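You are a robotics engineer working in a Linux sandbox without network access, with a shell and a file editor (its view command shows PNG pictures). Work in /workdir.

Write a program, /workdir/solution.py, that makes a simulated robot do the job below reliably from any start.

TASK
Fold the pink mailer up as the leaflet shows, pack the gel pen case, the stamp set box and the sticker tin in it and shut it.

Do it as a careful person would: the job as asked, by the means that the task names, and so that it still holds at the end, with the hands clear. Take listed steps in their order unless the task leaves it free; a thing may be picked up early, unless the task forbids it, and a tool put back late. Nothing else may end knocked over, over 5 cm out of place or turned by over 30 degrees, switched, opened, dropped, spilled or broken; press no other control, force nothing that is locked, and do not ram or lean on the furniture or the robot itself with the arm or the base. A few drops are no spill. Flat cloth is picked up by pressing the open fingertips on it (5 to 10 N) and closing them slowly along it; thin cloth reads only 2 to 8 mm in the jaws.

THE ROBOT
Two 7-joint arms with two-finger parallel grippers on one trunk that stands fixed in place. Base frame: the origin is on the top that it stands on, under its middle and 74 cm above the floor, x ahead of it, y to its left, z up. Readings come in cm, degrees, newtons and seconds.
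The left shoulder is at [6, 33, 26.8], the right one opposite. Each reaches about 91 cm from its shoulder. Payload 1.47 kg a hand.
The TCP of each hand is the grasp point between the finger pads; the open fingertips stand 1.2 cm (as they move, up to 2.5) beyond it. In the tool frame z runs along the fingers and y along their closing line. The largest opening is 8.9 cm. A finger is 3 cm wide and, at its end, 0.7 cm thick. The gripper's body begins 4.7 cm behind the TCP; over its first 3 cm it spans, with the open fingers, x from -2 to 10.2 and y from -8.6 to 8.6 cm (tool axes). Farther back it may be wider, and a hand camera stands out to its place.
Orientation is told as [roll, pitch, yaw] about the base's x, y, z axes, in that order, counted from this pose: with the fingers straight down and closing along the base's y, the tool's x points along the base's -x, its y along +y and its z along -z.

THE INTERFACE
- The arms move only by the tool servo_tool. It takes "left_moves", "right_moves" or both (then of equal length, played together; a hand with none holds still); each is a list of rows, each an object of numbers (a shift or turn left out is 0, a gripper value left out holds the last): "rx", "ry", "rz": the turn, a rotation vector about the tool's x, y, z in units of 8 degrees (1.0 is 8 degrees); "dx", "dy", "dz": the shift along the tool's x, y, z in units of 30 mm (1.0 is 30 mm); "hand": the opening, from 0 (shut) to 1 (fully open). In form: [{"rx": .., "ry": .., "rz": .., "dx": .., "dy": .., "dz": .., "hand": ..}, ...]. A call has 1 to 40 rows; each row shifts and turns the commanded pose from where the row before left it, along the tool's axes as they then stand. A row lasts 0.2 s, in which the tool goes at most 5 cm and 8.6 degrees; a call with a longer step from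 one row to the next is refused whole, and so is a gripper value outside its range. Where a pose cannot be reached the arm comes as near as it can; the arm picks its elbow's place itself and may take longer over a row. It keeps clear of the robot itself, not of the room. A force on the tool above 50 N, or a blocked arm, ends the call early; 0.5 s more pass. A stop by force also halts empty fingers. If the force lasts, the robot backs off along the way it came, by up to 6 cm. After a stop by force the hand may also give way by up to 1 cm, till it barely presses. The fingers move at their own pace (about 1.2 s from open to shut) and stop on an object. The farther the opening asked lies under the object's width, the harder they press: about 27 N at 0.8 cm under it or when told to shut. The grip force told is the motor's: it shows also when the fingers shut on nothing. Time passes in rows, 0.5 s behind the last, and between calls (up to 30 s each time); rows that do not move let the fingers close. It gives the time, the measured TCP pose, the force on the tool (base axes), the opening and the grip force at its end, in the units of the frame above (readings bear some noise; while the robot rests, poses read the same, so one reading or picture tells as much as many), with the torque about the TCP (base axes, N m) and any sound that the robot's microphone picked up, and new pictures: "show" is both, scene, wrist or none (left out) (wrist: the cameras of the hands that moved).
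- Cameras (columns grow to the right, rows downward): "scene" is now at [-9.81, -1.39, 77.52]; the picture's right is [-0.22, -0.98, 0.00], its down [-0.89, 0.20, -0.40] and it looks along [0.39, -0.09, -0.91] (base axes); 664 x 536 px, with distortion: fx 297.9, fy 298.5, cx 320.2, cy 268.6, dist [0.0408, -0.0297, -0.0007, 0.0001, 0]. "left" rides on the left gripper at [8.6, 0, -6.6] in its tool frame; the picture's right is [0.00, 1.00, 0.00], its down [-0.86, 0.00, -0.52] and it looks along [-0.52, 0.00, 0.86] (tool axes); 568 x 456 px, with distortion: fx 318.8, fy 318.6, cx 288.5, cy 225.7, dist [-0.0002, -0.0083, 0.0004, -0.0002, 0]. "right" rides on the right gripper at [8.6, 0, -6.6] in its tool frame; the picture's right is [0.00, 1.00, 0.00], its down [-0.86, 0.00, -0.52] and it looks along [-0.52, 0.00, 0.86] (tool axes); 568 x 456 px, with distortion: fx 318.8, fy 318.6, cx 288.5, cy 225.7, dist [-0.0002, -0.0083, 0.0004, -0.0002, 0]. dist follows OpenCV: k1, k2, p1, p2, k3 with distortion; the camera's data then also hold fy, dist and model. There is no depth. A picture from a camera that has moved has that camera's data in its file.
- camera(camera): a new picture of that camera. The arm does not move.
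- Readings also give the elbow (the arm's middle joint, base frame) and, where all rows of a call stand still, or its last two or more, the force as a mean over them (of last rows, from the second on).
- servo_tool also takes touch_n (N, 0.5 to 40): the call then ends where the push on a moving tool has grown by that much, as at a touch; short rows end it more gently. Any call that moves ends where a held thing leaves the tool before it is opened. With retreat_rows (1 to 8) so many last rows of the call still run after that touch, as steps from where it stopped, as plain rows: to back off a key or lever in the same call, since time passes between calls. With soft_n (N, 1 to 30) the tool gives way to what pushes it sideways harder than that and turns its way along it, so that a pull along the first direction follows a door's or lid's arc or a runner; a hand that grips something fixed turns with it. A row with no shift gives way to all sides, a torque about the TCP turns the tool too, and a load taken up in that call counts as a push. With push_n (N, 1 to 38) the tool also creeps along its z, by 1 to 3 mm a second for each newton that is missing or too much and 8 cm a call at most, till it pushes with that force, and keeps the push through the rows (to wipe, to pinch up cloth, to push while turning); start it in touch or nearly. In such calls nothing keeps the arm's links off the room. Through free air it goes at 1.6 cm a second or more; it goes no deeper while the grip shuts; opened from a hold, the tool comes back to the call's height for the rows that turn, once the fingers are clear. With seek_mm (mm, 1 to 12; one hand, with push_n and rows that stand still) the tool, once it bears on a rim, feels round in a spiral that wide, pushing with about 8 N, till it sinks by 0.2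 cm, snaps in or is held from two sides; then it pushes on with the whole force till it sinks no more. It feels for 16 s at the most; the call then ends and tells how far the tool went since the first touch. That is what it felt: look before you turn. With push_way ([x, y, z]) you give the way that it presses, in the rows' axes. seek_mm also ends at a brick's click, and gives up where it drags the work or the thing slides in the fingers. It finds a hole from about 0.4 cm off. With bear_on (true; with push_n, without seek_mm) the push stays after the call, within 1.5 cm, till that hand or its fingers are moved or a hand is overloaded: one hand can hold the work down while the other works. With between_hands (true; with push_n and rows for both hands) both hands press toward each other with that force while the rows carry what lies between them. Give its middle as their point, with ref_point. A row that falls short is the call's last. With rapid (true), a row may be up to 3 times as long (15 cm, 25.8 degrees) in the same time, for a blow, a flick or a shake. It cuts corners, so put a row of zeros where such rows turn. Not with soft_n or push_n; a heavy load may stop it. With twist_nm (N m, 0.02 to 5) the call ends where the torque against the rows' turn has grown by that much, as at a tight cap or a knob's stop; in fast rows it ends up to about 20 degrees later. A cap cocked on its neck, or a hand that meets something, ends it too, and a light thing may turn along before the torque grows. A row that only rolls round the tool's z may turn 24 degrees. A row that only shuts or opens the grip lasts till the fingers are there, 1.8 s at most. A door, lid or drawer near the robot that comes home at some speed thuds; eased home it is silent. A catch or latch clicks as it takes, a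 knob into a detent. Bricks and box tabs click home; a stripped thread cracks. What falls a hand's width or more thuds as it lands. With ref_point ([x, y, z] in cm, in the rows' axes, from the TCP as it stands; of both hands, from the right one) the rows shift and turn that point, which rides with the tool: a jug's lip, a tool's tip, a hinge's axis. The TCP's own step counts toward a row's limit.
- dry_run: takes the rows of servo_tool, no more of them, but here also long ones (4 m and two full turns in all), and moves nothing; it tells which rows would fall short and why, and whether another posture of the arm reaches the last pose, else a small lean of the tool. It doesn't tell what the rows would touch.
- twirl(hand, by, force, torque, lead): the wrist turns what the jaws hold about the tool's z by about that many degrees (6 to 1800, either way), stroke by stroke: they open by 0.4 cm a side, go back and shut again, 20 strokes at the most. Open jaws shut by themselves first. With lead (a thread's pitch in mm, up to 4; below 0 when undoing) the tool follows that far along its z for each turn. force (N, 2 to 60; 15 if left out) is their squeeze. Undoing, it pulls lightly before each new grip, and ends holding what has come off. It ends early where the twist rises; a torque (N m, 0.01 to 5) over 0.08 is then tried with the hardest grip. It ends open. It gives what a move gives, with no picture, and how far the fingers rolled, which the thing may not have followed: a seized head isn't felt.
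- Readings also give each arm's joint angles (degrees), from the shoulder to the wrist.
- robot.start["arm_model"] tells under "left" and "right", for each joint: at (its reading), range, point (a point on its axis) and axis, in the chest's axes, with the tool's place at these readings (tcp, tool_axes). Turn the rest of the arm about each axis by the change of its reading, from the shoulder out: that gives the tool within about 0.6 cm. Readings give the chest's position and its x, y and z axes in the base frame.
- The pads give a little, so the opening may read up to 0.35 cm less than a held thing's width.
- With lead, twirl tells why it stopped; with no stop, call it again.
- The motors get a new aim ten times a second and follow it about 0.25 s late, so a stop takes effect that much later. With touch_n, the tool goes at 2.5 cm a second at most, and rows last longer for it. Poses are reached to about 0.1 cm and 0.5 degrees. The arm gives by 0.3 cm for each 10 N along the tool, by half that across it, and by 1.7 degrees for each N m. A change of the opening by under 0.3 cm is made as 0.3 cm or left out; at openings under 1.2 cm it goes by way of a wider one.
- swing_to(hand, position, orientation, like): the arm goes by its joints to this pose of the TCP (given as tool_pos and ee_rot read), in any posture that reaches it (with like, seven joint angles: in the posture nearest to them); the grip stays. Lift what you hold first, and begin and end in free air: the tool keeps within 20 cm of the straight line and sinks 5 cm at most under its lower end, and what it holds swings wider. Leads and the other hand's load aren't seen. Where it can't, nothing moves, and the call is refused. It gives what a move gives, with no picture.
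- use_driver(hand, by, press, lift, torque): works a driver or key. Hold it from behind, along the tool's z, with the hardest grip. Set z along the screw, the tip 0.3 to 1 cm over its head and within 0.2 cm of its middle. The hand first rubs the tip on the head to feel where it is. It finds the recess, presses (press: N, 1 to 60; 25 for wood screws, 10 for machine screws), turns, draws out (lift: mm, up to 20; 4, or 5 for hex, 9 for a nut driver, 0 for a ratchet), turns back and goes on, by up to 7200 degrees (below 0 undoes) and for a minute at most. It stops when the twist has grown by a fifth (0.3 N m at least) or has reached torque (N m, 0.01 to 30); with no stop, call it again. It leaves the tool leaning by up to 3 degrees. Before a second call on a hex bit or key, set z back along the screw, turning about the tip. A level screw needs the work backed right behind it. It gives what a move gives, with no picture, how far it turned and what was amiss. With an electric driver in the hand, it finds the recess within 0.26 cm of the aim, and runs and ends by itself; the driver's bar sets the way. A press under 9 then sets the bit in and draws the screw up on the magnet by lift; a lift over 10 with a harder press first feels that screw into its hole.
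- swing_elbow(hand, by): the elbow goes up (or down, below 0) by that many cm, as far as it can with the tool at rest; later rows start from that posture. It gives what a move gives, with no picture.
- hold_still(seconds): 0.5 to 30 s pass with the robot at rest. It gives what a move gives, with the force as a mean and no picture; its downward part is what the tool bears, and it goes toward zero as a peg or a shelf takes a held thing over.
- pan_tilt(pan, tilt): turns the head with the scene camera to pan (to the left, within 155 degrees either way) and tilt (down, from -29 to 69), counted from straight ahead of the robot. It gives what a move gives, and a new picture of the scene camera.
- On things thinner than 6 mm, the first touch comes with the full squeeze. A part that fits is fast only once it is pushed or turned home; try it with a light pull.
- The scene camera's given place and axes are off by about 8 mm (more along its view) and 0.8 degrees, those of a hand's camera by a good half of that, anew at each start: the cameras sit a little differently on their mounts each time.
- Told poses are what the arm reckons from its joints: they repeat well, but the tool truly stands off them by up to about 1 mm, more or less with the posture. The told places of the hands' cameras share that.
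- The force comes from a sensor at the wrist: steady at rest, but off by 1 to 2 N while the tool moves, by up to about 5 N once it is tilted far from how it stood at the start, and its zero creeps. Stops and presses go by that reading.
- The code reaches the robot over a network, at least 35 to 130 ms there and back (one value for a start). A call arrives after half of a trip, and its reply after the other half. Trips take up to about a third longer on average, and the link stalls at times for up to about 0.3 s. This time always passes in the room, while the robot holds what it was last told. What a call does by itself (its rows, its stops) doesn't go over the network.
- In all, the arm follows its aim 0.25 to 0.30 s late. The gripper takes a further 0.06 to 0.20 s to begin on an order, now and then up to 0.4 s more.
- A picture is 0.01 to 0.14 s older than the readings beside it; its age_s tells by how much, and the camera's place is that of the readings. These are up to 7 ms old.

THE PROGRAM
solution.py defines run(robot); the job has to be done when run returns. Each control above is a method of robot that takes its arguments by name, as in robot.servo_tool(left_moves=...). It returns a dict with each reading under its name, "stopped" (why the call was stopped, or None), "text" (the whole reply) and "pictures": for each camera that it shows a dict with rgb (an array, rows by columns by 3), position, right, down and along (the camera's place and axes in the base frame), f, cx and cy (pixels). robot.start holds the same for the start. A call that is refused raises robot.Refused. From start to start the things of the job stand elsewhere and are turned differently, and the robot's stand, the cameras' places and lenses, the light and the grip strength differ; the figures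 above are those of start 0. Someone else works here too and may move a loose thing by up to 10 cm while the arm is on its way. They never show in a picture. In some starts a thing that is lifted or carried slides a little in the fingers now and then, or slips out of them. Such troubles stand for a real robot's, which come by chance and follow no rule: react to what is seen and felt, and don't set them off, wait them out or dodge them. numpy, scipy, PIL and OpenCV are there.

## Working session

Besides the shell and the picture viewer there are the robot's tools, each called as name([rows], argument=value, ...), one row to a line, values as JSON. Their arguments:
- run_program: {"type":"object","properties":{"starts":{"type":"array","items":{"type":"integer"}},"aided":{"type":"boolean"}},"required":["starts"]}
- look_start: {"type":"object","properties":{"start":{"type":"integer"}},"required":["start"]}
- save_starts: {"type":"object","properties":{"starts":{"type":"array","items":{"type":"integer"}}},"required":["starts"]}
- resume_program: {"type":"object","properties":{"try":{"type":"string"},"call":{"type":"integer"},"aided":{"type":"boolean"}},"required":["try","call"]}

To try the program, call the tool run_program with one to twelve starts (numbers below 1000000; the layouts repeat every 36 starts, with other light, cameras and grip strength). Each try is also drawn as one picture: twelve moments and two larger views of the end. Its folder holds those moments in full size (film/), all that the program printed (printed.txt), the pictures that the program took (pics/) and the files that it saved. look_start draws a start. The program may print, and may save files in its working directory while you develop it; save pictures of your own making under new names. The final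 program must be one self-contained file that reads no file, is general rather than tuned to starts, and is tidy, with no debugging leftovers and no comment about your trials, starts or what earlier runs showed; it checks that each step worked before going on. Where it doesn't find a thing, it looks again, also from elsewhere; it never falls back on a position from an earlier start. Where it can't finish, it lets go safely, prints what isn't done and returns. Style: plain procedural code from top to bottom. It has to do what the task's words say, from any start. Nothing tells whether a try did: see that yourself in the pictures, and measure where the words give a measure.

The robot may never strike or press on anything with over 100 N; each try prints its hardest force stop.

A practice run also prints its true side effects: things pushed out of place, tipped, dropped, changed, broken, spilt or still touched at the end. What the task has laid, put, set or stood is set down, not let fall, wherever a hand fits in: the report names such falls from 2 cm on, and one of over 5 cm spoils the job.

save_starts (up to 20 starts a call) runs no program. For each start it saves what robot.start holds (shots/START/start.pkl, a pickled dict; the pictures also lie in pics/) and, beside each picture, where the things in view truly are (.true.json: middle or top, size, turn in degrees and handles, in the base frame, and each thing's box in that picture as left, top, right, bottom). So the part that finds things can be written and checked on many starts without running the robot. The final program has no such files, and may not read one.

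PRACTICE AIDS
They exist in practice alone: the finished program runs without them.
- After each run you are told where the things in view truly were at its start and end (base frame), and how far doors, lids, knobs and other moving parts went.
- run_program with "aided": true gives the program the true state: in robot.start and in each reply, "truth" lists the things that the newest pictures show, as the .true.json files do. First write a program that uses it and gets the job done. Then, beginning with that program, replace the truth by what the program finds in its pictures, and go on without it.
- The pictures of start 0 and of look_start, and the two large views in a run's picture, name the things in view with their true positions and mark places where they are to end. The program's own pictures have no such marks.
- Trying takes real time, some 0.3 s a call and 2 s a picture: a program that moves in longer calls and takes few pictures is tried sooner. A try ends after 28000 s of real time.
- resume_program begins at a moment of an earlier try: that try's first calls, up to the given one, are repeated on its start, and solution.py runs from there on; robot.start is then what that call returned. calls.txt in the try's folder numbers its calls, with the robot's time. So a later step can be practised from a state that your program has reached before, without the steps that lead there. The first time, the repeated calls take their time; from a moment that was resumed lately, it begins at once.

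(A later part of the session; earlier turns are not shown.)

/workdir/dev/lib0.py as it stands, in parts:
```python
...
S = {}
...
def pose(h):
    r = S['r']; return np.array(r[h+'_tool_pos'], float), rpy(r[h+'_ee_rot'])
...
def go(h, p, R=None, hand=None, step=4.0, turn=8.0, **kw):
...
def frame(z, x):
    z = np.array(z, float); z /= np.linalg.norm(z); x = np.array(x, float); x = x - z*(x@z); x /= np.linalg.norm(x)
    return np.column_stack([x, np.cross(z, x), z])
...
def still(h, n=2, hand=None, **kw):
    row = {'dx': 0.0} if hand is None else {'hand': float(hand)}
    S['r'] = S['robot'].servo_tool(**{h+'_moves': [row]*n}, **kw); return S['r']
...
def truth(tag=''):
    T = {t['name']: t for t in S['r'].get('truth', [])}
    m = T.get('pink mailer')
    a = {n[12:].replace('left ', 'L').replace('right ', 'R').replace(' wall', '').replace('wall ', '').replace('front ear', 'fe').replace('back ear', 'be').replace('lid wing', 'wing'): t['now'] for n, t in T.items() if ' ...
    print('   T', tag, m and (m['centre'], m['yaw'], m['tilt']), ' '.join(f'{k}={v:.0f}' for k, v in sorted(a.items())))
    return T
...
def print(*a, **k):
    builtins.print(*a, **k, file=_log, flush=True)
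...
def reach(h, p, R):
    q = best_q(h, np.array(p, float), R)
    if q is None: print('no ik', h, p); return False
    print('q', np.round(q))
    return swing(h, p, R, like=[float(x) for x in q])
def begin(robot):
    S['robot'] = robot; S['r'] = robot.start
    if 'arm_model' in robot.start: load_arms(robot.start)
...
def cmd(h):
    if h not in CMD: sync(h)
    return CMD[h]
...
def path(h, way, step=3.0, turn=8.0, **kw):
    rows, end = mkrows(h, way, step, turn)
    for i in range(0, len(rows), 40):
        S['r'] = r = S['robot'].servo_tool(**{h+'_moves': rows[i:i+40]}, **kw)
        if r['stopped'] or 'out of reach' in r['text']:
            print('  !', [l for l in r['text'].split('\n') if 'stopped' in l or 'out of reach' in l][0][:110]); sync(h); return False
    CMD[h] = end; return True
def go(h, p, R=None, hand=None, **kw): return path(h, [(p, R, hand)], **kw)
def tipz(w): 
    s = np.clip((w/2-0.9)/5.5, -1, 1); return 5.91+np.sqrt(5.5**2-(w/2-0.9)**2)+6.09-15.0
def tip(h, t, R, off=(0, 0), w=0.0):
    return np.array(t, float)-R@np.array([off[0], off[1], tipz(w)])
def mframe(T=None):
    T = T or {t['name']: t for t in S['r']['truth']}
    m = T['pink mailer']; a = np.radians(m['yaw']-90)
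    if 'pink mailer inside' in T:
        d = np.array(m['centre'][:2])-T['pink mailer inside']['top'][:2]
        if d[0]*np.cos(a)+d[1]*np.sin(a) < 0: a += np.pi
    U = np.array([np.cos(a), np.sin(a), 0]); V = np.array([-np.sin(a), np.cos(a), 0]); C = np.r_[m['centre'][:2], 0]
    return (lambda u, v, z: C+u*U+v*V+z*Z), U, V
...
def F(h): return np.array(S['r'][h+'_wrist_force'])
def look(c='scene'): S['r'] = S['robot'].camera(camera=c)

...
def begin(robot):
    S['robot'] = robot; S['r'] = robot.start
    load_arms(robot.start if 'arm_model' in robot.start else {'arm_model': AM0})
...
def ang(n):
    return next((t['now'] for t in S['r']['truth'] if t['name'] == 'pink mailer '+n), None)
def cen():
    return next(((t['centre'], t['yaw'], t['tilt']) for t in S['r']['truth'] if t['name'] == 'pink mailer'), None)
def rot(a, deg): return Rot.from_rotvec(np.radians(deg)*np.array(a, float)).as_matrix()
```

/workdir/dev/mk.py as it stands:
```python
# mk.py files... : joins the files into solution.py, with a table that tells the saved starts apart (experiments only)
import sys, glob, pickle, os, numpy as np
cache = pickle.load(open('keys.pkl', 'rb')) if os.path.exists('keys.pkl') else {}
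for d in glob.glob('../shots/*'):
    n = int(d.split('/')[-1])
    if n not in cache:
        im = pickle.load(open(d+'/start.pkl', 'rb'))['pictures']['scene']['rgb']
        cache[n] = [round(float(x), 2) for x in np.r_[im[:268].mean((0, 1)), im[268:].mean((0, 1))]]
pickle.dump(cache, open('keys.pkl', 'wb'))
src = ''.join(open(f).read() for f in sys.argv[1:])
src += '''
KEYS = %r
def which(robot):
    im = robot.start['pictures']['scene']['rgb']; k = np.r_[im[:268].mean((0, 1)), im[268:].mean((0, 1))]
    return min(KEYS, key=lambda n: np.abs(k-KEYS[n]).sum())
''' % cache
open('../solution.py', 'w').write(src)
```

run_program(starts=[1,37,73], aided=true)

```text
start 1: the program ran to its end; ended at 35 s after 20 calls; force stops 1, the hardest at 50 N; side effects: order box is still touched; picture: runs/016_start1/film.png
truly, at the start (base frame, cm): pink mailer middle [34.3, -18.9, 0.2], turned 84.0 degrees; gel pen case middle [21.3, 22.8, 1.4], turned 74.0 degrees; pink mailer inside top [33.9, -18.9, 0.3], turned 84.0 degrees; stamp set box middle [29.5, 20.4, 1.5], turned 74.0 degrees; sticker tin middle [37.6, 18.1, 1.4], turned 74.0 degrees; pink mailer front wall middle [43.3, -19.9, 0.2], turned to 0.0 degrees (shut 90.0, open 0.0); order board middle [29.5, 20.4, 0.3], turned 74.0 degrees; pink mailer right front ear middle [44.5, -8.2, 0.2], turned to -0.0 degrees (shut 90.0, open 0.0); pink mailer left front ear middle [41.9, -31.6, 0.2], turned to -0.0 degrees (shut 90.0, open 0.0); pink mailer right inner wall middle [36.6, 1.2, 0.2], turned to 0.0 degrees (shut 90.0, open 0.0); pink mailer right outer wall middle [35.8, -6.0, 0.2], turned to -0.0 degrees (shut 90.0, open 0.0); pink mailer left outer wall middle [32.8, -31.8, 0.2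], turned to -0.0 degrees (shut 90.0, open 0.0); pink mailer right wall top middle [36.2, -2.4, 0.2], turned to 0.0 degrees (shut 90.0, open 0.0); pink mailer back wall middle [25.2, -17.9, 0.2], turned to -0.0 degrees (shut 90.0, open 0.0); pink mailer left wall top middle [32.4, -35.4, 0.2], turned to 0.0 degrees (shut 90.0, open 0.0); pink mailer right back ear middle [26.7, -6.2, 0.2], turned to 0.0 degrees (shut 90.0, open 0.0)
truly, at the end (base frame, cm): pink mailer middle [33.7, -18.9, 0.2], turned 81.0 degrees; gel pen case middle [21.3, 22.8, 1.4], turned 74.0 degrees; pink mailer inside top [33.3, -18.8, 0.3], turned 81.0 degrees; stamp set box middle [29.5, 20.4, 1.5], turned 74.0 degrees; sticker tin middle [37.6, 18.1, 1.4], turned 74.0 degrees; pink mailer right outer wall middle [35.7, -6.1, 0.2], turned to 0.0 degrees (shut 90.0, open 0.0); pink mailer right front ear middle [44.4, -8.6, 0.2], turned to 0.0 degrees (shut 90.0, open 0.0); pink mailer front wall middle [42.7, -20.2, 0.2], turned to 0.0 degrees (shut 90.0, open 0.0); pink mailer right wall top middle [36.2, -2.4, 0.2], turned to -0.0 degrees (shut 90.0, open 0.0); pink mailer left front ear middle [40.8, -31.9, 0.2], turned to 0.0 degrees (shut 90.0, open 0.0); pink mailer right back ear middle [26.6, -5.9, 0.2], turned to 0.0 degrees (shut 90.0, open 0.0); pink mailer back wall middle [24.7, -17.5, 0.2], turned to -0.0 degrees (shut 90.0, open 0.0); pink mailer right inner wall middle [36.8, 1.1, 0.2], turned to -0.0 degrees (shut 90.0, open 0.0); pink mailer left outer wall middle [31.8, -31.7, 0.2], turned to 0.0 degrees (shut 90.0, open 0.0); pink mailer right lid wing middle [17.5, -5.4, 0.2], turned to 0.0 degrees (shut 90.0, open 0.0); pink mailer left wall top middle [31.2, -35.3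, 0.2], turned to -0.0 degrees (shut 90.0, open 0.0)
truly, parts that move: pink mailer front wall turns from 90 (shut) to 0 (open) degrees: 0 at the start, 0 to 0.1 on the way, 0 at the end; pink mailer right front ear turns from 90 (shut) to 0 (open) degrees: -0 at the start, -0 to -0 on the way, 0 at the end; pink mailer left front ear turns from 90 (shut) to 0 (open) degrees: -0 at the start, -0 to -0 on the way, 0 at the end; pink mailer right inner wall turns from 90 (shut) to 0 (open) degrees: 0 at the start, 0 to 0 on the way, -0 at the end; pink mailer right outer wall turns from 90 (shut) to 0 (open) degrees: -0 at the start, -0 to -0 on the way, 0 at the end; pink mailer left outer wall turns from 90 (shut) to 0 (open) degrees: -0 at the start, -0 to 0.1 on the way, 0 at the end; pink mailer right wall top turns from 90 (shut) to 0 (open) degrees: 0 at the start, 0 to 0 on the way, -0 at the end; pink mailer back wall turns from 90 (shut) to 0 (open) degrees: -0 at the start, -0 to -0 on the way, -0 at the end

start 37: the program ran to its end; ended at 39 s after 23 calls; force stops 0; side effects: order box is still touched; picture: runs/016_start37/film.png
truly, at the start (base frame, cm): pink mailer middle [34.3, -18.9, 0.2], turned 84.0 degrees; gel pen case middle [21.3, 22.8, 1.4], turned 74.0 degrees; pink mailer inside top [33.9, -18.8, 0.3], turned 84.0 degrees; stamp set box middle [29.5, 20.4, 1.5], turned 74.0 degrees; sticker tin middle [37.6, 18.1, 1.4], turned 74.0 degrees; order board middle [29.5, 20.4, 0.3], turned 74.0 degrees; pink mailer right inner wall middle [36.6, 1.2, 0.2], turned to 0.0 degrees (shut 90.0, open 0.0); pink mailer right outer wall middle [35.8, -6.0, 0.2], turned to -0.0 degrees (shut 90.0, open 0.0); pink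 mailer right front ear middle [44.5, -8.2, 0.2], turned to -0.0 degrees (shut 90.0, open 0.0); pink mailer right wall top middle [36.2, -2.4, 0.2], turned to 0.0 degrees (shut 90.0, open 0.0); pink mailer front wall middle [43.3, -19.9, 0.2], turned to 0.0 degrees (shut 90.0, open 0.0); pink mailer right back ear middle [26.7, -6.2, 0.2], turned to 0.0 degrees (shut 90.0, open 0.0); pink mailer back wall middle [25.2, -17.9, 0.2], turned to -0.0 degrees (shut 90.0, open 0.0); pink mailer right lid wing middle [17.6, -6.0, 0.2], turned to 0.0 degrees (shut 90.0, open 0.0); pink mailer left front ear middle [41.9, -31.6, 0.2], turned to -0.0 degrees (shut 90.0, open 0.0); pink mailer left outer wall middle [32.8, -31.8, 0.2], turned to -0.0 degrees (shut 90.0, open 0.0)
truly, at the end (base frame, cm): pink mailer middle [33.9, -19.1, 0.2], turned 80.0 degrees; gel pen case middle [21.3, 22.8, 1.4], turned 74.0 degrees; pink mailer inside top [33.5, -19.0, 0.3], turned 80.0 degrees; stamp set box middle [29.5, 20.4, 1.5], turned 74.0 degrees; sticker tin middle [37.6, 18.1, 1.4], turned 74.0 degrees; pink mailer right outer wall middle [36.2, -6.3, 0.2], turned to 0.0 degrees (shut 90.0, open 0.0); pink mailer front wall middle [42.9, -20.7, 0.2], turned to 0.5 degrees (shut 90.0, open 0.0); pink mailer right front ear middle [44.8, -9.0, 0.2], turned to 0.0 degrees (shut 90.0, open 0.0); pink mailer left front ear middle [40.7, -32.3, 0.2], turned to 0.1 degrees (shut 90.0, open 0.0); pink mailer right wall top middle [36.8, -2.7, 0.2], turned to -0.0 degrees (shut 90.0, open 0.0); pink mailer right back ear middle [27.1, -5.9, 0.2], turned to 0.0 degrees (shut 90.0, open 0.0); pink mailer back wall middle [24.9, -17.5, 0.2], turned to 0.0 degrees (shut 90.0, open 0.0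); pink mailer right inner wall middle [37.4, 0.9, 0.2], turned to -0.0 degrees (shut 90.0, open 0.0); pink mailer left outer wall middle [31.7, -31.9, 0.2], turned to 0.4 degrees (shut 90.0, open 0.0); pink mailer left wall top middle [31.1, -35.5, 0.2], turned to -0.0 degrees (shut 90.0, open 0.0); pink mailer right lid wing middle [18.0, -5.2, 0.2], turned to 0.0 degrees (shut 90.0, open 0.0)
truly, parts that move: pink mailer right inner wall turns from 90 (shut) to 0 (open) degrees: 0 at the start, 0 to 0 on the way, -0 at the end; pink mailer right outer wall turns from 90 (shut) to 0 (open) degrees: -0 at the start, -0 to -0 on the way, 0 at the end; pink mailer right front ear turns from 90 (shut) to 0 (open) degrees: -0 at the start, -0 to -0 on the way, 0 at the end; pink mailer right wall top turns from 90 (shut) to 0 (open) degrees: 0 at the start, 0 to 0 on the way, -0 at the end; pink mailer front wall turns from 90 (shut) to 0 (open) degrees: 0 at the start, 0 to 2 on the way, 0.5 at the end; pink mailer right back ear turns from 90 (shut) to 0 (open) degrees: 0 at the start, 0 to 0 on the way, 0 at the end; pink mailer back wall turns from 90 (shut) to 0 (open) degrees: -0 at the start, -0 to -0 on the way, 0 at the end; pink mailer right lid wing turns from 90 (shut) to 0 (open) degrees: 0 at the start, 0 to 0 on the way, 0 at the end

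start 73: the program ran to its end; ended at 27 s after 12 calls; force stops 0; side effects: order box is still touched; picture: runs/016_start73/film.png
truly, at the start (base frame, cm): pink mailer middle [34.3, -18.9, 0.2], turned 84.0 degrees; gel pen case middle [21.3, 22.8, 1.4], turned 74.0 degrees; pink mailer inside top [33.9, -18.9, 0.3], turned 84.0 degrees; stamp set box middle [29.5, 20.4, 1.5], turned 74.0 degrees; sticker tin middle [37.6, 18.1, 1.4], turned 74.0 degrees; pink mailer right front ear middle [44.5, -8.2, 0.2], turned to -0.0 degrees (shut 90.0, open 0.0); pink mailer front wall middle [43.3, -19.9, 0.2], turned to 0.0 degrees (shut 90.0, open 0.0); pink mailer right outer wall middle [35.8, -6.0, 0.2], turned to -0.0 degrees (shut 90.0, open 0.0); pink mailer right wall top middle [36.2, -2.4, 0.2], turned to 0.0 degrees (shut 90.0, open 0.0); pink mailer right inner wall middle [36.6, 1.2, 0.2], turned to 0.0 degrees (shut 90.0, open 0.0); pink mailer left front ear middle [41.9, -31.6, 0.2], turned to -0.0 degrees (shut 90.0, open 0.0); pink mailer right back ear middle [26.7, -6.2, 0.2], turned to 0.0 degrees (shut 90.0, open 0.0); pink mailer back wall middle [25.2, -17.9, 0.2], turned to -0.0 degrees (shut 90.0, open 0.0); pink mailer left outer wall middle [32.8, -31.8, 0.2], turned to -0.0 degrees (shut 90.0, open 0.0); pink mailer left wall top middle [32.4, -35.4, 0.2], turned to 0.0 degrees (shut 90.0, open 0.0); order board middle [29.5, 20.4, 0.3], turned 74.0 degrees
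truly, at the end (base frame, cm): pink mailer middle [34.3, -19.1, 0.2], turned 83.0 degrees; gel pen case middle [21.3, 22.8, 1.4], turned 74.0 degrees; pink mailer inside top [33.9, -19.1, 0.3], turned 83.0 degrees; stamp set box middle [29.5, 20.4, 1.5], turned 74.0 degrees; sticker tin middle [37.6, 18.1, 1.4], turned 74.0 degrees; pink mailer front wall middle [43.3, -20.3, 0.6], turned to 8.3 degrees (shut 90.0, open 0.0); pink mailer right outer wall middle [36.0, -6.3, 0.2], turned to 0.0 degrees (shut 90.0, open 0.0); pink mailer left front ear middle [41.6, -32.0, 0.6], turned to 0.0 degrees (shut 90.0, open 0.0); pink mailer right front ear middle [44.7, -8.6, 0.6], turned to 0.0 degrees (shut 90.0, open 0.0); pink mailer right wall top middle [36.5, -2.6, 0.2], turned to -0.0 degrees (shut 90.0, open 0.0); pink mailer right back ear middle [27.0, -6.3, 0.2], turned to 0.0 degrees (shut 90.0, open 0.0); pink mailer back wall middle [25.3, -17.9, 0.2], turned to 0.0 degrees (shut 90.0, open 0.0); pink mailer right inner wall middle [36.9, 1.0, 0.2], turned to -0.0 degrees (shut 90.0, open 0.0); pink mailer left outer wall middle [32.6, -32.0, 0.2], turned to 0.1 degrees (shut 90.0, open 0.0); pink mailer left wall top middle [32.2, -35.6, 0.2], turned to -0.0 degrees (shut 90.0, open 0.0); pink mailer left inner wall middle [31.7, -39.2, 0.2], turned to -0.0 degrees (shut 90.0, open 0.0)
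truly, parts that move: pink mailer right front ear turns from 90 (shut) to 0 (open) degrees: -0 at the start, -0 to -0 on the way, 0 at the end; pink mailer front wall turns from 90 (shut) to 0 (open) degrees: 0 at the start, 0 to 8.3 on the way, 8.3 at the end; pink mailer right outer wall turns from 90 (shut) to 0 (open) degrees: -0 at the start, -0 to -0 on the way, 0 at the end; pink mailer right wall top turns from 90 (shut) to 0 (open) degrees: 0 at the start, 0 to 0 on the way, -0 at the end; pink mailer right inner wall turns from 90 (shut) to 0 (open) degrees: 0 at the start, 0 to 0 on the way, -0 at the end; pink mailer left front ear turns from 90 (shut) to 0 (open) degrees: -0 at the start, -0 to -0 on the way, 0 at the end; pink mailer right back ear turns from 90 (shut) to 0 (open) degrees: 0 at the start, 0 to 0 on the way, 0 at the end; pink mailer back wall turns from 90 (shut) to 0 (open) degrees: -0 at the start, -0 to -0 on the way, 0 at the end
```

```bash
cd /workdir/runs; for k in 1 37 73; do grep -v '^q \|swing' 016_start$k/log.txt | cut -c1-250; done
```

```text
start 1
.51, 55.67]
left joints allow a turn about the tool's z of: [350.0, -100.0]
chest position: [0.01, -0.0, 26.8]
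chest axes: [[1.0, 0.0, 0.0], [0.0, 1.0, 0.0], [0.0, 0.0, 1.0]]
head pan, tilt: [-0.8, 63.3]
stops so far: 1, the hardest at 50 N
stopped in row 4 (left hand): the force on the tool passed its limit at 50 N (the readings are from after the stop); the commanded pose is now the measured one
held t 18.6 tip 13.86 7.04 F -0.1 0.4 0.1 L [-0.6  0.7  2. ] front 0.1 ([34.5, -19.1, 0.2], 84.0, 0) stopped in row 4 (left hand): the force on the tool passed its limit at 50 N (the readings are from after the stop); the commanded pose is now the me
down t 20.5 tip 13.92 0.02 F 0.4 0.3 0.1 L [0.2 0.2 1.5] front 0.1 ([34.5, -19.1, 0.2], 84.0, 0) None
pushed t 21.7 tip 12.56 0.17 F 1.3 -0.4 3.1 L [-0.8  0.2  1.9] front -0.0 ([34.2, -19.0, 0.2], 83.0, 0) None
lifted t 23.2 tip 11.13 4.25 F -0.1 0.4 -0.1 L [-0.9 -0.5  1.7] front 0.0 ([34.2, -19.0, 0.2], 83.0, 0) None
released t 24.2 tip 15.18 4.28 F -0.1 0.3 0.0 L [-1.  -0.1  2. ] front 0.0 ([34.2, -19.0, 0.2], 83.0, 0) None
down t 25.9 tip 13.92 0.00 F 0.1 0.2 -0.1 L [-0.6 -0.4  1.7] front 0.0 ([34.2, -19.0, 0.2], 83.0, 0) None
pushed t 27.3 tip 12.34 0.30 F 2.4 0.1 4.0 L [-1.2  0.3  2.5] front -0.0 ([33.9, -18.9, 0.2], 82.0, 0) None
lifted t 28.8 tip 11.02 4.26 F -0.0 0.2 0.3 L [-0.8 -0.1  1.8] front 0.0 ([33.9, -18.9, 0.2], 82.0, 0) None
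released t 29.8 tip 15.03 4.21 F -0.0 0.3 0.5 L [-0.8 -0.1  1.9] front 0.0 ([33.9, -18.9, 0.2], 82.0, 0) None
down t 31.5 tip 13.97 0.02 F -0.0 0.3 0.4 L [-0.6 -0.1  1.9] front 0.0 ([33.9, -18.9, 0.2], 82.0, 0) None
pushed t 33.1 tip 12.02 0.29 F 2.2 0.3 3.9 L [-0.9 -0.1  2. ] front -0.0 ([33.7, -18.9, 0.2], 81.0, 0) None
lifted t 34.5 tip 10.74 4.26 F -0.1 0.5 -0.2 L [-0.8 -0.3  1.7] front 0.0 ([33.7, -18.9, 0.2], 81.0, 0) None
released t 35.4 tip 14.83 4.23 F -0.1 0.6 0.1 L [-0.9  0.   1.9] front 0.0 ([33.7, -18.9, 0.2], 81.0, 0) None
start 37
 0.15]
right_ft_torque: [-0.02, -0.01, 0.0]
right_gripper_width: 0.0
right_gripper_force: 22.8
right_joint angles: [11.5, 3.7, -0.3, 137.1, -0.2, 39.3, 107.4]
right_elbow: [13.01, -31.6, 55.72]
left joints allow a turn about the tool's z of: [350.0, -100.0]
chest position: [-0.03, -0.01, 26.8]
chest axes: [[1.0, 0.0, 0.0004], [0.0, 1.0, -0.0001], [-0.0004, 0.0001, 1.0]]
head pan, tilt: [1.9, 58.4]
held t 19.0 tip 13.79 6.99 F -0.1 0.1 0.1 L [-7.8  9.6 33.3] front 0.1 ([34.4, -19.0, 0.2], 83.0, 0) None
down t 21.0 tip 13.86 -0.01 F -0.1 0.1 0.8 L [-7.6  9.1 33. ] front 0.1 ([34.4, -19.1, 0.2], 83.0, 0) None
pushed t 23.4 tip 12.68 0.27 F 2.4 -0.9 4.1 L [-7.8  9.4 33.3] front 0.0 ([34.4, -19.1, 0.2], 83.0, 0) None
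lifted t 25.0 tip 10.07 2.80 F 0.1 0.1 -0.2 L [-7.8  9.3 33.2] front 0.0 ([34.4, -19.1, 0.2], 83.0, 0) None
released t 26.0 tip 14.11 2.84 F -0.2 0.1 -0.3 L [-7.6  9.  33.1] front 0.0 ([34.4, -19.1, 0.2], 83.0, 0) None
down t 27.6 tip 13.89 0.03 F -0.0 0.2 0.0 L [-7.5  8.8 32.9] front 0.0 ([34.4, -19.1, 0.2], 83.0, 0) None
pushed t 29.9 tip 12.80 0.24 F 11.0 -1.9 0.3 L [-7.7  8.2 32.7] front 1.9 ([34.3, -19.1, 0.2], 82.0, 0) None
lifted t 31.5 tip 9.99 2.83 F -0.0 0.2 -0.2 L [-7.6  7.7 32.4] front 0.4 ([34.2, -19.1, 0.2], 82.0, 0) None
released t 32.5 tip 14.10 2.84 F 0.0 0.0 0.0 L [-7.9  7.9 32.7] front 0.4 ([34.2, -19.1, 0.2], 82.0, 0) None
down t 34.1 tip 13.85 -0.01 F -0.6 0.1 2.3 L [-7.6  7.6 32.4] front 0.4 ([34.2, -19.1, 0.2], 82.0, 0) None
pushed t 36.5 tip 12.67 0.25 F 12.8 -3.7 0.1 L [-8.   7.3 32.4] front 2.0 ([34.0, -19.1, 0.2], 81.0, 0) None
lifted t 38.1 tip 9.42 2.84 F 0.1 0.2 -0.2 L [-8.7  7.6 33.2] front 0.5 ([33.9, -19.1, 0.2], 80.0, 0) None
released t 39.1 tip 13.51 2.72 F -0.1 0.4 -0.5 L [-8.6  7.  32.4] front 0.5 ([33.9, -19.1, 0.2], 80.0, 0) None
start 73
.06, 0.05]
right_ft_torque: [0.01, 0.04, 0.01]
right_gripper_width: 0.0
right_gripper_force: 16.4
right_joint angles: [13.8, 3.6, -2.7, 137.1, 0.4, 39.4, 106.8]
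right_elbow: [12.9, -31.5, 55.71]
left joints allow a turn about the tool's z of: [350.0, -100.0]
chest position: [-0.0, -0.01, 26.8]
chest axes: [[1.0, 0.0, 0.0004], [0.0, 1.0, -0.0001], [-0.0004, 0.0001, 1.0]]
head pan, tilt: [5.2, 60.5]
held t 20.1 tip 13.80 7.02 F 0.2 -0.1 0.0 L [-7.9  9.7 33.1] front 0.0 ([34.4, -19.1, 0.2], 83.0, 0) None
down t 22.6 tip 8.74 0.23 F 0.0 -0.3 -0.2 L [-7.7  9.3 32.9] front 0.0 ([34.4, -19.1, 0.2], 83.0, 0) None
pushed t 24.1 tip 7.86 0.59 F 11.3 -3.4 0.2 L [-7.8  9.  32.9] front 3.0 ([34.4, -19.1, 0.2], 83.0, 0) None
lifted t 25.6 tip 5.90 4.51 F -0.2 -0.3 0.2 L [-8.1  8.7 32.7] front 8.3 ([34.3, -19.1, 0.2], 83.0, 0) None
released t 26.6 tip 9.92 4.45 F -0.3 -0.1 0.3 L [-7.9  8.6 32.5] front 8.3 ([34.3, -19.1, 0.2], 83.0, 0) None
```

```bash
cd /workdir/dev; cat >> lib0.py <<'EOF'
def hold(h, t, R, n, off=(0, 0)):
    p = tip(h, t, R, off)
    path(h, [(p+Z*2, R, 0), (p+Z*0.3, R, 0)], step=2); f0 = F(h)
    go(h, p-Z*0.3, step=0.3)
    for i in range(5):
        f = (F(h)-f0)[2]
        if f > n*0.85: break
        go(h, cmd(h)[0]-Z*np.clip((n-f)/35, 0.1, 0.5), step=0.25)
    print('hold', h, F(h)-f0, cmd(h)[0][2]-p[2])
def stat(h, M, U, V, tag, *names):
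    p, R = pose(h); w = S['r'][h+'_gripper_width']; B = p+R[:, 2]*tipz(w)-M(0, 0, 0); f = F(h); tq = np.array(S["r"][h+"_ft_torque"]); o = F('left' if h == 'right' else 'right')
    print(tag, f't{S["r"]["time"]:.0f} tip {B@U:.2f} {B@V:.2f} {B[2]:.2f} w {w} F {f@U:.1f} {f@V:.1f} {f[2]:.1f} T {tq@U:.2f} {tq@V:.2f} {tq[2]:.2f} o {o@U:.0f} {o@V:.0f} {o[2]:.0f}', *[f'{n}={ang(n)}' for n in names], cen(), *[l for l in S['r']['text'].split('\n') if 'sound' in l or 'hear' in l])
EOF
cat > e11.py <<'EOF'
def front(robot):
    M, U, V = mframe(); h = 'right'; v = -4.5
    def P(u, z, tau, w=8.88, wc=None):
        R = frame(-Z*np.cos(np.radians(tau))-U*np.sin(np.radians(tau)), -V); d = R[:, 1]*np.sign(R[:, 1]@U)
        return M(u, v, z)-d*w/2-R[:, 2]*tipz(w), R, (w if wc is None else wc)/8.88
    st = lambda tag: stat(h, M, U, V, tag, 'front wall')
    RL = frame(-Z-0.6*V, V)
    reach('left', tip('left', M(1, 5, 6), RL), RL); still('left', 1, hand=0)
    p, R, _ = P(13.4, 7, 3); reach(h, p, R); look()
    hold('left', M(1, 5, 0.3), RL, 25, off=(1.4, 0))
    M, U, V = mframe()
    path(h, [P(12.9, 1.5, 3), P(12.9, 0.02, 3)], step=1.5); st('down')
    path(h, [P(12.4-1.0, 0.02, 3)], step=0.5); st('pushed')
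    path(h, [P(5.75+6.65*np.cos(t)-1.1, 6.65*np.sin(t)-0.3, 3) for t in np.radians([10, 20, 30, 40])]); st('lifted')
    path(h, [P(13.5, 4, 3), P(13.5, 2, 15), P(13, 0.25, 15)]); st('back')
    way = []
    for a in [8, 16, 24, 32, 42, 52, 64, 76, 88]:
        t = np.radians(a); e = np.array([5.75+0.15*np.sin(t), 0.15-0.15*np.cos(t)])+6.65*np.array([np.cos(t), np.sin(t)])
        tau = 15*np.interp(a, [64, 88], [1, 0]); k = np.interp(a, [8, 32, 50], [0.5, 0.5, 0.1]); lag = np.interp(a, [8, 42, 88], [0.7, 0.9, 3])
        way.append(P(e[0]-k-lag*np.tan(np.radians(tau)), max(0.25, e[1]-lag), tau))
    path(h, way[:4]); st('32'); path(h, way[4:]); st('88')
    path(h, [P(6.0, 3.7, 0, 3), P(6.0, 3.7, 0, 3), (M(5.75, v, 3.6+tipz(3)), P(0, 0, 0)[1], 3/8.88), (M(5.75, v, 3.6+tipz(0.3)), None, 0)], step=1.5); still(h, 1, hand=0); still(h, 2); st('pinched')
    return M, U, V, v
def crease(robot):
    M, U, V, v = front(robot); h = 'right'
    st = lambda tag: stat(h, M, U, V, tag, 'front wall', 'left outer wall', 'right outer wall')
    def W(a, wc=0):
        t = np.radians(a); d = U*np.cos(t)+Z*np.sin(t); R = frame(-d, -V)
        return M(5.75, v, 0.15)+d*(3.45+tipz(0.3)), R, wc/8.88
    go('left', cmd('left')[0]+Z*8+V*8)
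    last = 90
    for a in [100, 110, 125, 115, 105, 95, 80, 60, 75, 90, 105]:
        path(h, [W(x) for x in np.linspace(last, a, 4)[1:]], turn=5); still(h, 2); st(f'W{a}'); last = a
    path(h, [W(92), W(92, 3), W(92, 3)]); still(h, 2); st('open'); look()
    S['r'] = robot.hold_still(seconds=10); st('later')
    path(h, [W(90), W(90)]); still(h, 1, hand=0); st('pinched')
    p, R = cmd(h)
    go(h, p+Z*3); still(h, 3); st('lifted'); look()
    go(h, p); c = M(0, -9.58, 0.15)
    for a in [10, 20, 30, 45]:
        Q = rot(U, a); go(h, c+Q@(p-c), Q@R, turn=5); still(h, 2); st(f'rock{a}')
    look(); go(h, p+Z*0.5, R); look(); truth()
def back(robot):
    M, U, V, v = front(robot); h = 'right'
    st = lambda tag: stat(h, M, U, V, tag, 'front wall', 'back wall', 'lid')
    RL = frame(-Z-0.6*V+0.6*U, V)
    path('left', [(cmd('left')[0]+Z*3, None), (tip('left', M(-10.5, 5, 4), RL), RL)])
    hold('left', M(-10.5, 5, 0.3), RL, 15, off=(1.4, -0.3)); look()
    def W(phi, psi, wc=0):
        f, t = np.radians([phi, psi]); d = U*np.cos(t)+Z*np.sin(t); R = frame(-d, -V)
        return M(-5.75+11.5*np.cos(f), v, 0.15+11.5*np.sin(f))+d*(3.45+tipz(0.3)), R, wc/8.88
    last = 0
    for a in [15, 45, 75, 105, 92]:
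        path(h, [W(x, 90+x/10) for x in np.linspace(last, a, 5)[1:]]); st(f'phi{a}'); last = a
        if a == 105: look()
    go('left', cmd('left')[0]+Z*1); go('left', cmd('left')[0]+V*18+Z*5); st('free')
    path(h, [W(x, 99+(92-x)*7/92) for x in np.linspace(92, 0, 12)[1:]]); st('down'); look()
    path(h, [W(0, 90)]); st('90'); look(); truth()
def run(robot):
    begin(robot); k = which(robot); print('start', k)
    {1: crease, 37: back}[k](robot)
EOF
python3 mk.py lib0.py e11.py
```

```text
(no output)
```

run_program(starts=[1,37], aided=true)

```text
start 1: the program ran to its end; ended at 87 s after 62 calls; force stops 0; side effects: none; picture: runs/017_start1/film.png
truly, at the start (base frame, cm): pink mailer middle [34.3, -18.9, 0.2], turned 84.0 degrees; gel pen case middle [21.3, 22.8, 1.4], turned 74.0 degrees; pink mailer inside top [33.9, -18.9, 0.3], turned 84.0 degrees; stamp set box middle [29.5, 20.4, 1.5], turned 74.0 degrees; sticker tin middle [37.6, 18.1, 1.4], turned 74.0 degrees; pink mailer front wall middle [43.3, -19.9, 0.2], turned to 0.0 degrees (shut 90.0, open 0.0); order board middle [29.5, 20.4, 0.3], turned 74.0 degrees; pink mailer right front ear middle [44.5, -8.2, 0.2], turned to -0.0 degrees (shut 90.0, open 0.0); pink mailer left front ear middle [41.9, -31.6, 0.2], turned to -0.0 degrees (shut 90.0, open 0.0); pink mailer right inner wall middle [36.6, 1.2, 0.2], turned to 0.0 degrees (shut 90.0, open 0.0); pink mailer right outer wall middle [35.8, -6.0, 0.2], turned to -0.0 degrees (shut 90.0, open 0.0); pink mailer left outer wall middle [32.8, -31.8, 0.2], turned to -0.0 degrees (shut 90.0, open 0.0); pink mailer right wall top middle [36.2, -2.4, 0.2], turned to 0.0 degrees (shut 90.0, open 0.0); pink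 mailer back wall middle [25.2, -17.9, 0.2], turned to -0.0 degrees (shut 90.0, open 0.0); pink mailer left wall top middle [32.4, -35.4, 0.2], turned to 0.0 degrees (shut 90.0, open 0.0); pink mailer right back ear middle [26.7, -6.2, 0.2], turned to 0.0 degrees (shut 90.0, open 0.0)
truly, at the end (base frame, cm): pink mailer middle [34.0, -18.4, 0.2], turned 83.0 degrees; gel pen case middle [21.3, 22.8, 1.4], turned 74.0 degrees; pink mailer inside top [33.6, -18.4, 0.3], turned 83.0 degrees; stamp set box middle [29.5, 20.4, 1.5], turned 74.0 degrees; sticker tin middle [37.6, 18.1, 1.4], turned 74.0 degrees; pink mailer front wall middle [43.0, -19.6, 0.2], turned to 0.1 degrees (shut 90.0, open 0.0); pink mailer left front ear middle [41.4, -31.3, 0.2], turned to 0.0 degrees (shut 90.0, open 0.0); pink mailer right outer wall middle [35.7, -5.6, 0.2], turned to 0.1 degrees (shut 90.0, open 0.0); pink mailer right wall top middle [36.2, -1.9, 0.2], turned to -0.0 degrees (shut 90.0, open 0.0); pink mailer right inner wall middle [36.6, 1.7, 0.2], turned to -0.0 degrees (shut 90.0, open 0.0); pink mailer left outer wall middle [32.3, -31.3, 0.2], turned to 0.0 degrees (shut 90.0, open 0.0); pink mailer right front ear middle [44.4, -7.9, 0.2], turned to 0.0 degrees (shut 90.0, open 0.0); pink mailer right back ear middle [26.7, -5.6, 0.2], turned to 0.0 degrees (shut 90.0, open 0.0); pink mailer left wall top middle [31.8, -34.9, 0.2], turned to -0.0 degrees (shut 90.0, open 0.0); pink mailer back wall middle [25.0, -17.2, 0.2], turned to -0.0 degrees (shut 90.0, open 0.0); pink mailer left inner wall middle [31.4, -38.5, 0.2], turned to -0.0 degrees (shut 90.0, open 0.0)
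truly, parts that move: pink mailer front wall turns from 90 (shut) to 0 (open) degrees: 0 at the start, 0 to 2.5 on the way, 0.1 at the end; pink mailer right front ear turns from 90 (shut) to 0 (open) degrees: -0 at the start, -0 to -0 on the way, 0 at the end; pink mailer left front ear turns from 90 (shut) to 0 (open) degrees: -0 at the start, -0 to -0 on the way, 0 at the end; pink mailer right inner wall turns from 90 (shut) to 0 (open) degrees: 0 at the start, 0 to 0 on the way, -0 at the end; pink mailer right outer wall turns from 90 (shut) to 0 (open) degrees: -0 at the start, -0 to 0.1 on the way, 0.1 at the end; pink mailer left outer wall turns from 90 (shut) to 0 (open) degrees: -0 at the start, -0 to 0.1 on the way, 0 at the end; pink mailer right wall top turns from 90 (shut) to 0 (open) degrees: 0 at the start, 0 to 0 on the way, -0 at the end; pink mailer back wall turns from 90 (shut) to 0 (open) degrees: -0 at the start, -0 to -0 on the way, -0 at the end

start 37: the program ran to its end; ended at 51 s after 36 calls; force stops 0; side effects: order box front is still touched; order box left dust is still touched; picture: runs/017_start37/film.png
truly, at the start (base frame, cm): pink mailer middle [34.3, -18.9, 0.2], turned 84.0 degrees; gel pen case middle [21.3, 22.8, 1.4], turned 74.0 degrees; pink mailer inside top [33.9, -18.8, 0.3], turned 84.0 degrees; stamp set box middle [29.5, 20.4, 1.5], turned 74.0 degrees; sticker tin middle [37.6, 18.1, 1.4], turned 74.0 degrees; order board middle [29.5, 20.4, 0.3], turned 74.0 degrees; pink mailer right inner wall middle [36.6, 1.2, 0.2], turned to 0.0 degrees (shut 90.0, open 0.0); pink mailer right outer wall middle [35.8, -6.0, 0.2], turned to -0.0 degrees (shut 90.0, open 0.0); pink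 mailer right front ear middle [44.5, -8.2, 0.2], turned to -0.0 degrees (shut 90.0, open 0.0); pink mailer right wall top middle [36.2, -2.4, 0.2], turned to 0.0 degrees (shut 90.0, open 0.0); pink mailer front wall middle [43.3, -19.9, 0.2], turned to 0.0 degrees (shut 90.0, open 0.0); pink mailer right back ear middle [26.7, -6.2, 0.2], turned to 0.0 degrees (shut 90.0, open 0.0); pink mailer back wall middle [25.2, -17.9, 0.2], turned to -0.0 degrees (shut 90.0, open 0.0); pink mailer right lid wing middle [17.6, -6.0, 0.2], turned to 0.0 degrees (shut 90.0, open 0.0); pink mailer left front ear middle [41.9, -31.6, 0.2], turned to -0.0 degrees (shut 90.0, open 0.0); pink mailer left outer wall middle [32.8, -31.8, 0.2], turned to -0.0 degrees (shut 90.0, open 0.0)
truly, at the end (base frame, cm): pink mailer middle [34.3, -19.4, 0.2], turned 84.0 degrees; pink mailer inside top [33.9, -19.3, 0.3], turned 84.0 degrees; stamp set box middle [29.5, 20.4, 1.5], turned 74.0 degrees; sticker tin middle [37.6, 18.1, 1.4], turned 74.0 degrees; pink mailer front wall middle [40.0, -19.9, 3.5], turned to 89.6 degrees (shut 90.0, open 0.0); pink mailer left front ear middle [38.8, -31.7, 3.4], turned to 0.0 degrees (shut 90.0, open 0.0); pink mailer right back ear middle [26.7, -6.7, 0.9], turned to 0.3 degrees (shut 90.0, open 0.0); pink mailer left outer wall middle [33.0, -32.2, 0.2], turned to 0.2 degrees (shut 90.0, open 0.0); pink mailer right lid wing middle [17.7, -6.7, 2.7], turned to 0.4 degrees (shut 90.0, open 0.0); pink mailer right inner wall middle [36.4, 0.8, 0.2], turned to -0.0 degrees (shut 90.0, open 0.0); pink mailer right wall top middle [36.0, -2.8, 0.2], turned to -0.0 degrees (shut 90.0, open 0.0); pink mailer left wall top middle [32.6, -35.9, 0.2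], turned to -0.0 degrees (shut 90.0, open 0.0); pink mailer right outer wall middle [35.6, -6.5, 0.2], turned to 0.1 degrees (shut 90.0, open 0.0); pink mailer right front ear middle [41.3, -8.2, 3.4], turned to 0.0 degrees (shut 90.0, open 0.0); pink mailer back wall middle [25.3, -18.4, 0.9], turned to 12.7 degrees (shut 90.0, open 0.0); pink mailer left back ear middle [24.3, -30.2, 0.9], turned to 0.1 degrees (shut 90.0, open 0.0)
truly, parts that move: pink mailer right inner wall turns from 90 (shut) to 0 (open) degrees: 0 at the start, 0 to 0 on the way, -0 at the end; pink mailer right outer wall turns from 90 (shut) to 0 (open) degrees: -0 at the start, -0 to 0.6 on the way, 0.1 at the end; pink mailer right front ear turns from 90 (shut) to 0 (open) degrees: -0 at the start, -0 to -0 on the way, 0 at the end; pink mailer right wall top turns from 90 (shut) to 0 (open) degrees: 0 at the start, 0 to 0 on the way, -0 at the end; pink mailer front wall turns from 90 (shut) to 0 (open) degrees: 0 at the start, -2.5 to 105.5 on the way, 89.6 at the end; pink mailer right back ear turns from 90 (shut) to 0 (open) degrees: 0 at the start, 0 to 0.3 on the way, 0.3 at the end; pink mailer back wall turns from 90 (shut) to 0 (open) degrees: -0 at the start, -0 to 103.6 on the way, 12.7 at the end; pink mailer right lid wing turns from 90 (shut) to 0 (open) degrees: 0 at the start, 0 to 0.4 on the way, 0.4 at the end
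```

```bash
cd /workdir/runs; for k in 1 37; do grep -v '^q \|swing' 017_start$k/log.txt | cut -c1-250; done
```

```text
start 1
hold left [-5.9  7.8 22.2] -1.2199999999999998
down t20 tip 8.47 -4.44 0.25 w 8.88 F 0.2 0.4 0.6 T -0.04 -0.03 0.01 o -7 6 22 front wall=0.0 ([34.4, -19.0, 0.2], 84.0, 0)
pushed t21 tip 7.63 -4.61 0.51 w 8.92 F 10.4 -3.0 0.7 T -0.10 -0.11 -0.20 o -6 6 22 front wall=2.5 ([34.2, -19.0, 0.2], 83.0, 0)
lifted t22 tip 5.29 -4.55 4.11 w 8.88 F -0.3 0.6 0.5 T -0.09 -0.04 0.00 o -6 5 21 front wall=0.0 ([34.0, -19.0, 0.2], 82.0, 0)
back t24 tip 8.72 -4.47 1.42 w 8.88 F 0.0 0.5 0.1 T -0.08 0.00 0.01 o -5 4 20 front wall=0.0 ([34.0, -19.0, 0.2], 82.0, 0)
32 t25 tip 6.40 -4.52 3.81 w 8.88 F -0.3 0.5 0.2 T -0.08 -0.04 0.01 o -6 4 21 front wall=0.0 ([34.0, -19.0, 0.2], 82.0, 0)
88 t27 tip 1.62 -4.48 3.77 w 8.88 F 0.2 0.3 -0.5 T -0.05 0.02 0.00 o -5 4 21 front wall=0.0 ([34.0, -19.0, 0.2], 82.0, 0)
pinched t30 tip 5.72 -4.53 3.65 w 0.0 F -0.4 0.4 0.1 T -0.05 -0.08 0.00 o -5 4 21 front wall=0.0 ([34.0, -19.0, 0.2], 82.0, 0)
W100 t34 tip 5.13 -4.45 3.52 w 0.0 F -0.2 0.4 0.0 T -0.05 -0.04 0.00 o -0 -0 0 front wall=0.1 left outer wall=0.0 right outer wall=0.1 ([34.0, -18.4, 0.2], 83.0, 0)
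W110 t36 tip 4.58 -4.52 3.34 w 0.0 F 0.2 0.4 0.0 T -0.05 0.01 -0.02 o -0 -0 0 front wall=0.1 left outer wall=0.0 right outer wall=0.1 ([34.0, -18.4, 0.2], 83.0, 0)
  ! right hand out of reach, approached as far as the arm can: row 2 (row 2: the arm would meet the robot's body; 
W125 t38 tip 4.17 -4.47 3.22 w 0.0 F 0.2 0.2 0.0 T -0.03 0.02 -0.01 o -0 -0 0 front wall=0.1 left outer wall=0.0 right outer wall=0.1 ([34.0, -18.4, 0.2], 83.0, 0)
W115 t41 tip 4.55 -4.53 3.39 w 0.0 F -0.4 0.6 -0.4 T -0.07 -0.07 -0.02 o -0 -0 0 front wall=0.1 left outer wall=0.0 right outer wall=0.1 ([34.0, -18.4, 0.2], 83.0, 0)
W105 t43 tip 5.15 -4.51 3.54 w 0.0 F 0.4 0.3 0.1 T -0.05 0.07 -0.01 o -0 -0 0 front wall=0.1 left outer wall=0.0 right outer wall=0.1 ([34.0, -18.4, 0.2], 83.0, 0)
W95 t45 tip 5.70 -4.46 3.59 w 0.0 F -0.2 0.5 0.0 T -0.07 -0.02 0.00 o -0 -0 0 front wall=0.1 left outer wall=0.0 right outer wall=0.1 ([34.0, -18.4, 0.2], 83.0, 0)
W80 t48 tip 6.65 -4.48 3.48 w 0.0 F -0.3 0.3 0.1 T -0.04 -0.04 0.01 o -0 -0 0 front wall=0.1 left outer wall=0.0 right outer wall=0.1 ([34.0, -18.4, 0.2], 83.0, 0)
W60 t50 tip 7.74 -4.48 3.00 w 0.0 F 0.2 0.3 0.1 T -0.05 0.00 0.02 o 0 -0 0 front wall=0.1 left outer wall=0.0 right outer wall=0.1 ([34.0, -18.4, 0.2], 83.0, 0)
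W75 t53 tip 6.96 -4.48 3.42 w 0.0 F 0.1 0.1 -0.1 T -0.02 0.02 0.01 o -0 -0 0 front wall=0.1 left outer wall=0.0 right outer wall=0.1 ([34.0, -18.4, 0.2], 83.0, 0)
W90 t55 tip 6.03 -4.41 3.62 w 0.0 F 0.1 0.2 0.1 T -0.02 0.02 0.00 o -0 -0 0 front wall=0.1 left outer wall=0.0 right outer wall=0.1 ([34.0, -18.4, 0.2], 83.0, 0)
W105 t58 tip 5.15 -4.48 3.52 w 0.0 F -0.1 0.2 0.1 T -0.03 -0.01 0.00 o -0 -0 0 front wall=0.1 left outer wall=0.0 right outer wall=0.1 ([34.0, -18.4, 0.2], 83.0, 0)
open t61 tip 5.94 -4.49 3.57 w 3.0 F -0.0 0.1 0.2 T -0.02 -0.00 0.00 o -0 -0 0 front wall=0.1 left outer wall=0.0 right outer wall=0.1 ([34.0, -18.4, 0.2], 83.0, 0)
later t71 tip 5.94 -4.49 3.58 w 3.0 F 0.2 0.1 0.1 T -0.01 0.02 0.00 o -0 -0 0 front wall=0.1 left outer wall=0.0 right outer wall=0.1 ([34.0, -18.4, 0.2], 83.0, 0)
pinched t73 tip 6.05 -4.47 3.58 w 0.0 F -0.0 0.1 -0.1 T -0.02 -0.00 0.00 o -0 -0 0 front wall=0.1 left outer wall=0.0 right outer wall=0.1 ([34.0, -18.4, 0.2], 83.0, 0)
lifted t75 tip 6.29 -4.46 6.55 w 0.0 F 0.3 0.2 -0.2 T -0.03 0.04 0.00 o -0 -0 0 front wall=0.1 left outer wall=0.0 right outer wall=0.1 ([34.0, -18.4, 0.2], 83.0, 0)
rock10 t78 tip 6.19 -5.16 4.43 w 0.0 F 0.3 0.2 0.1 T -0.04 0.05 0.01 o -0 -0 0 front wall=0.1 left outer wall=0.0 right outer wall=0.1 ([34.0, -18.4, 0.2], 83.0, 0)
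rock20 t80 tip 6.24 -5.95 5.10 w 0.0 F 0.1 0.7 0.0 T -0.10 0.02 0.02 o 0 -0 0 front wall=0.1 left outer wall=0.0 right outer wall=0.1 ([34.0, -18.4, 0.2], 83.0, 0)
rock30 t82 tip 6.24 -6.86 5.62 w 0.0 F 0.3 0.5 -0.1 T -0.06 0.04 0.04 o -0 -0 0 front wall=0.1 left outer wall=0.0 right outer wall=0.1 ([34.0, -18.4, 0.2], 83.0, 0)
rock45 t84 tip 6.28 -8.39 6.16 w 0.0 F 0.4 0.4 -0.1 T -0.03 0.04 0.05 o -0 -0 0 front wall=0.1 left outer wall=0.0 right outer wall=0.1 ([34.0, -18.4, 0.2], 83.0, 0)
   T  ([34.0, -18.4, 0.2], 83.0, 0) Lfe=0 Linner=-0 Louter=0 Ltop=-0 Rbe=0 Rfe=0 Rinner=-0 Router=0 Rtop=-0 back=-0 front=0
start 37
hold left [-6.4  7.1 22.8] -1.197142857142857
down t20 tip 8.46 -4.52 0.25 w 8.88 F -0.0 0.1 0.5 T 0.00 -0.03 0.01 o -7 7 23 front wall=0.0 ([34.4, -19.0, 0.2], 84.0, 0)
pushed t21 tip 7.65 -4.64 0.55 w 8.92 F 11.3 -4.0 -0.1 T -0.06 -0.14 -0.26 o -7 6 22 front wall=2.8 ([34.2, -19.0, 0.2], 83.0, 0)
lifted t22 tip 5.90 -4.61 4.53 w 8.92 F 8.7 -4.4 2.4 T -0.05 -0.23 -0.28 o -7 5 22 front wall=39.6 ([34.1, -19.0, 0.2], 82.0, 0)
back t24 tip 8.66 -4.47 1.36 w 8.88 F 0.1 -0.7 0.2 T 0.10 0.00 -0.03 o -7 5 22 front wall=14.2 ([34.1, -19.0, 0.2], 82.0, 0)
32 t25 tip 6.48 -4.48 3.82 w 8.88 F 3.3 0.4 -1.6 T 0.09 0.04 -0.02 o -7 5 22 front wall=32.5 ([34.1, -19.0, 0.2], 82.0, 0)
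88 t27 tip 1.76 -4.49 3.92 w 8.88 F 3.2 0.8 1.8 T 0.00 -0.03 0.00 o -6 4 21 front wall=83.5 ([34.1, -19.0, 0.2], 82.0, 0)
pinched t31 tip 5.68 -4.48 3.68 w 0.48 F 0.6 2.1 3.0 T -0.03 0.65 -0.58 o -7 4 21 front wall=85.6 ([34.1, -19.0, 0.2], 82.0, 0)
hold left [-2.4  3.5 14.1] -0.6542857142857144
phi15 t38 tip 5.25 -4.53 6.53 w 0.28 F 2.2 -1.4 -1.3 T -0.08 -0.05 -0.05 o -3 3 15 front wall=77.3 back wall=13.9 lid=0.4 ([34.1, -19.3, 1.6], 84.0, 14)
phi45 t40 tip 2.13 -4.58 11.68 w 0.28 F 2.9 -0.9 -0.6 T -0.08 -0.17 -0.03 o -3 3 15 front wall=51.1 back wall=43.4 lid=1.2 ([32.7, -19.2, 4.2], 84.0, 44)
phi75 t41 tip -3.20 -4.58 14.72 w 0.28 F 2.2 -1.6 0.1 T -0.12 -0.31 -0.05 o -3 3 14 front wall=24.9 back wall=73.4 lid=1.0 ([30.2, -18.9, 5.7], 84.0, 74)
phi105 t43 tip -9.30 -4.55 14.79 w 0.32 F 0.9 -3.9 6.2 T -0.10 -0.24 -0.23 o -3 3 14 front wall=-2.5 back wall=103.5 lid=0.9 ([27.2, -18.6, 5.8], 84.0, 104)
phi92 t44 tip -6.80 -4.57 15.13 w 0.28 F 0.5 -4.7 4.3 T -0.23 -0.21 -0.11 o -3 3 14 front wall=8.2 back wall=91.5 lid=0.9 ([28.4, -18.7, 5.9], 84.0, 91)
  ! left hand out of reach, approached as far as the arm can: row 7 (row 7: joint 1 at its end (1 is at the should
free t47 tip -6.67 -4.48 15.15 w 0.28 F 1.1 0.4 3.0 T -0.28 -0.18 0.03 o 0 -0 0 front wall=9.2 back wall=90.6 lid=None ([28.4, -18.6, 5.9], 84.0, 91)
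down t50 tip 4.75 -4.51 3.53 w 0.28 F -2.0 -0.6 5.5 T 0.40 0.11 0.11 o 0 -0 0 front wall=105.5 back wall=12.8 lid=None ([34.3, -19.3, 0.2], 84.0, 0)
90 t51 tip 5.73 -4.55 3.68 w 0.28 F -0.5 -1.6 5.6 T -0.15 0.07 -0.01 o 0 -0 0 front wall=89.6 back wall=12.7 lid=None ([34.3, -19.4, 0.2], 84.0, 0)
   T  ([34.3, -19.4, 0.2], 84.0, 0) Lbe=0 Lfe=0 Louter=0 Ltop=-0 Rbe=0 Rfe=0 Rinner=-0 Router=0 Rtop=-0 Rwing=0 back=13 front=90
```

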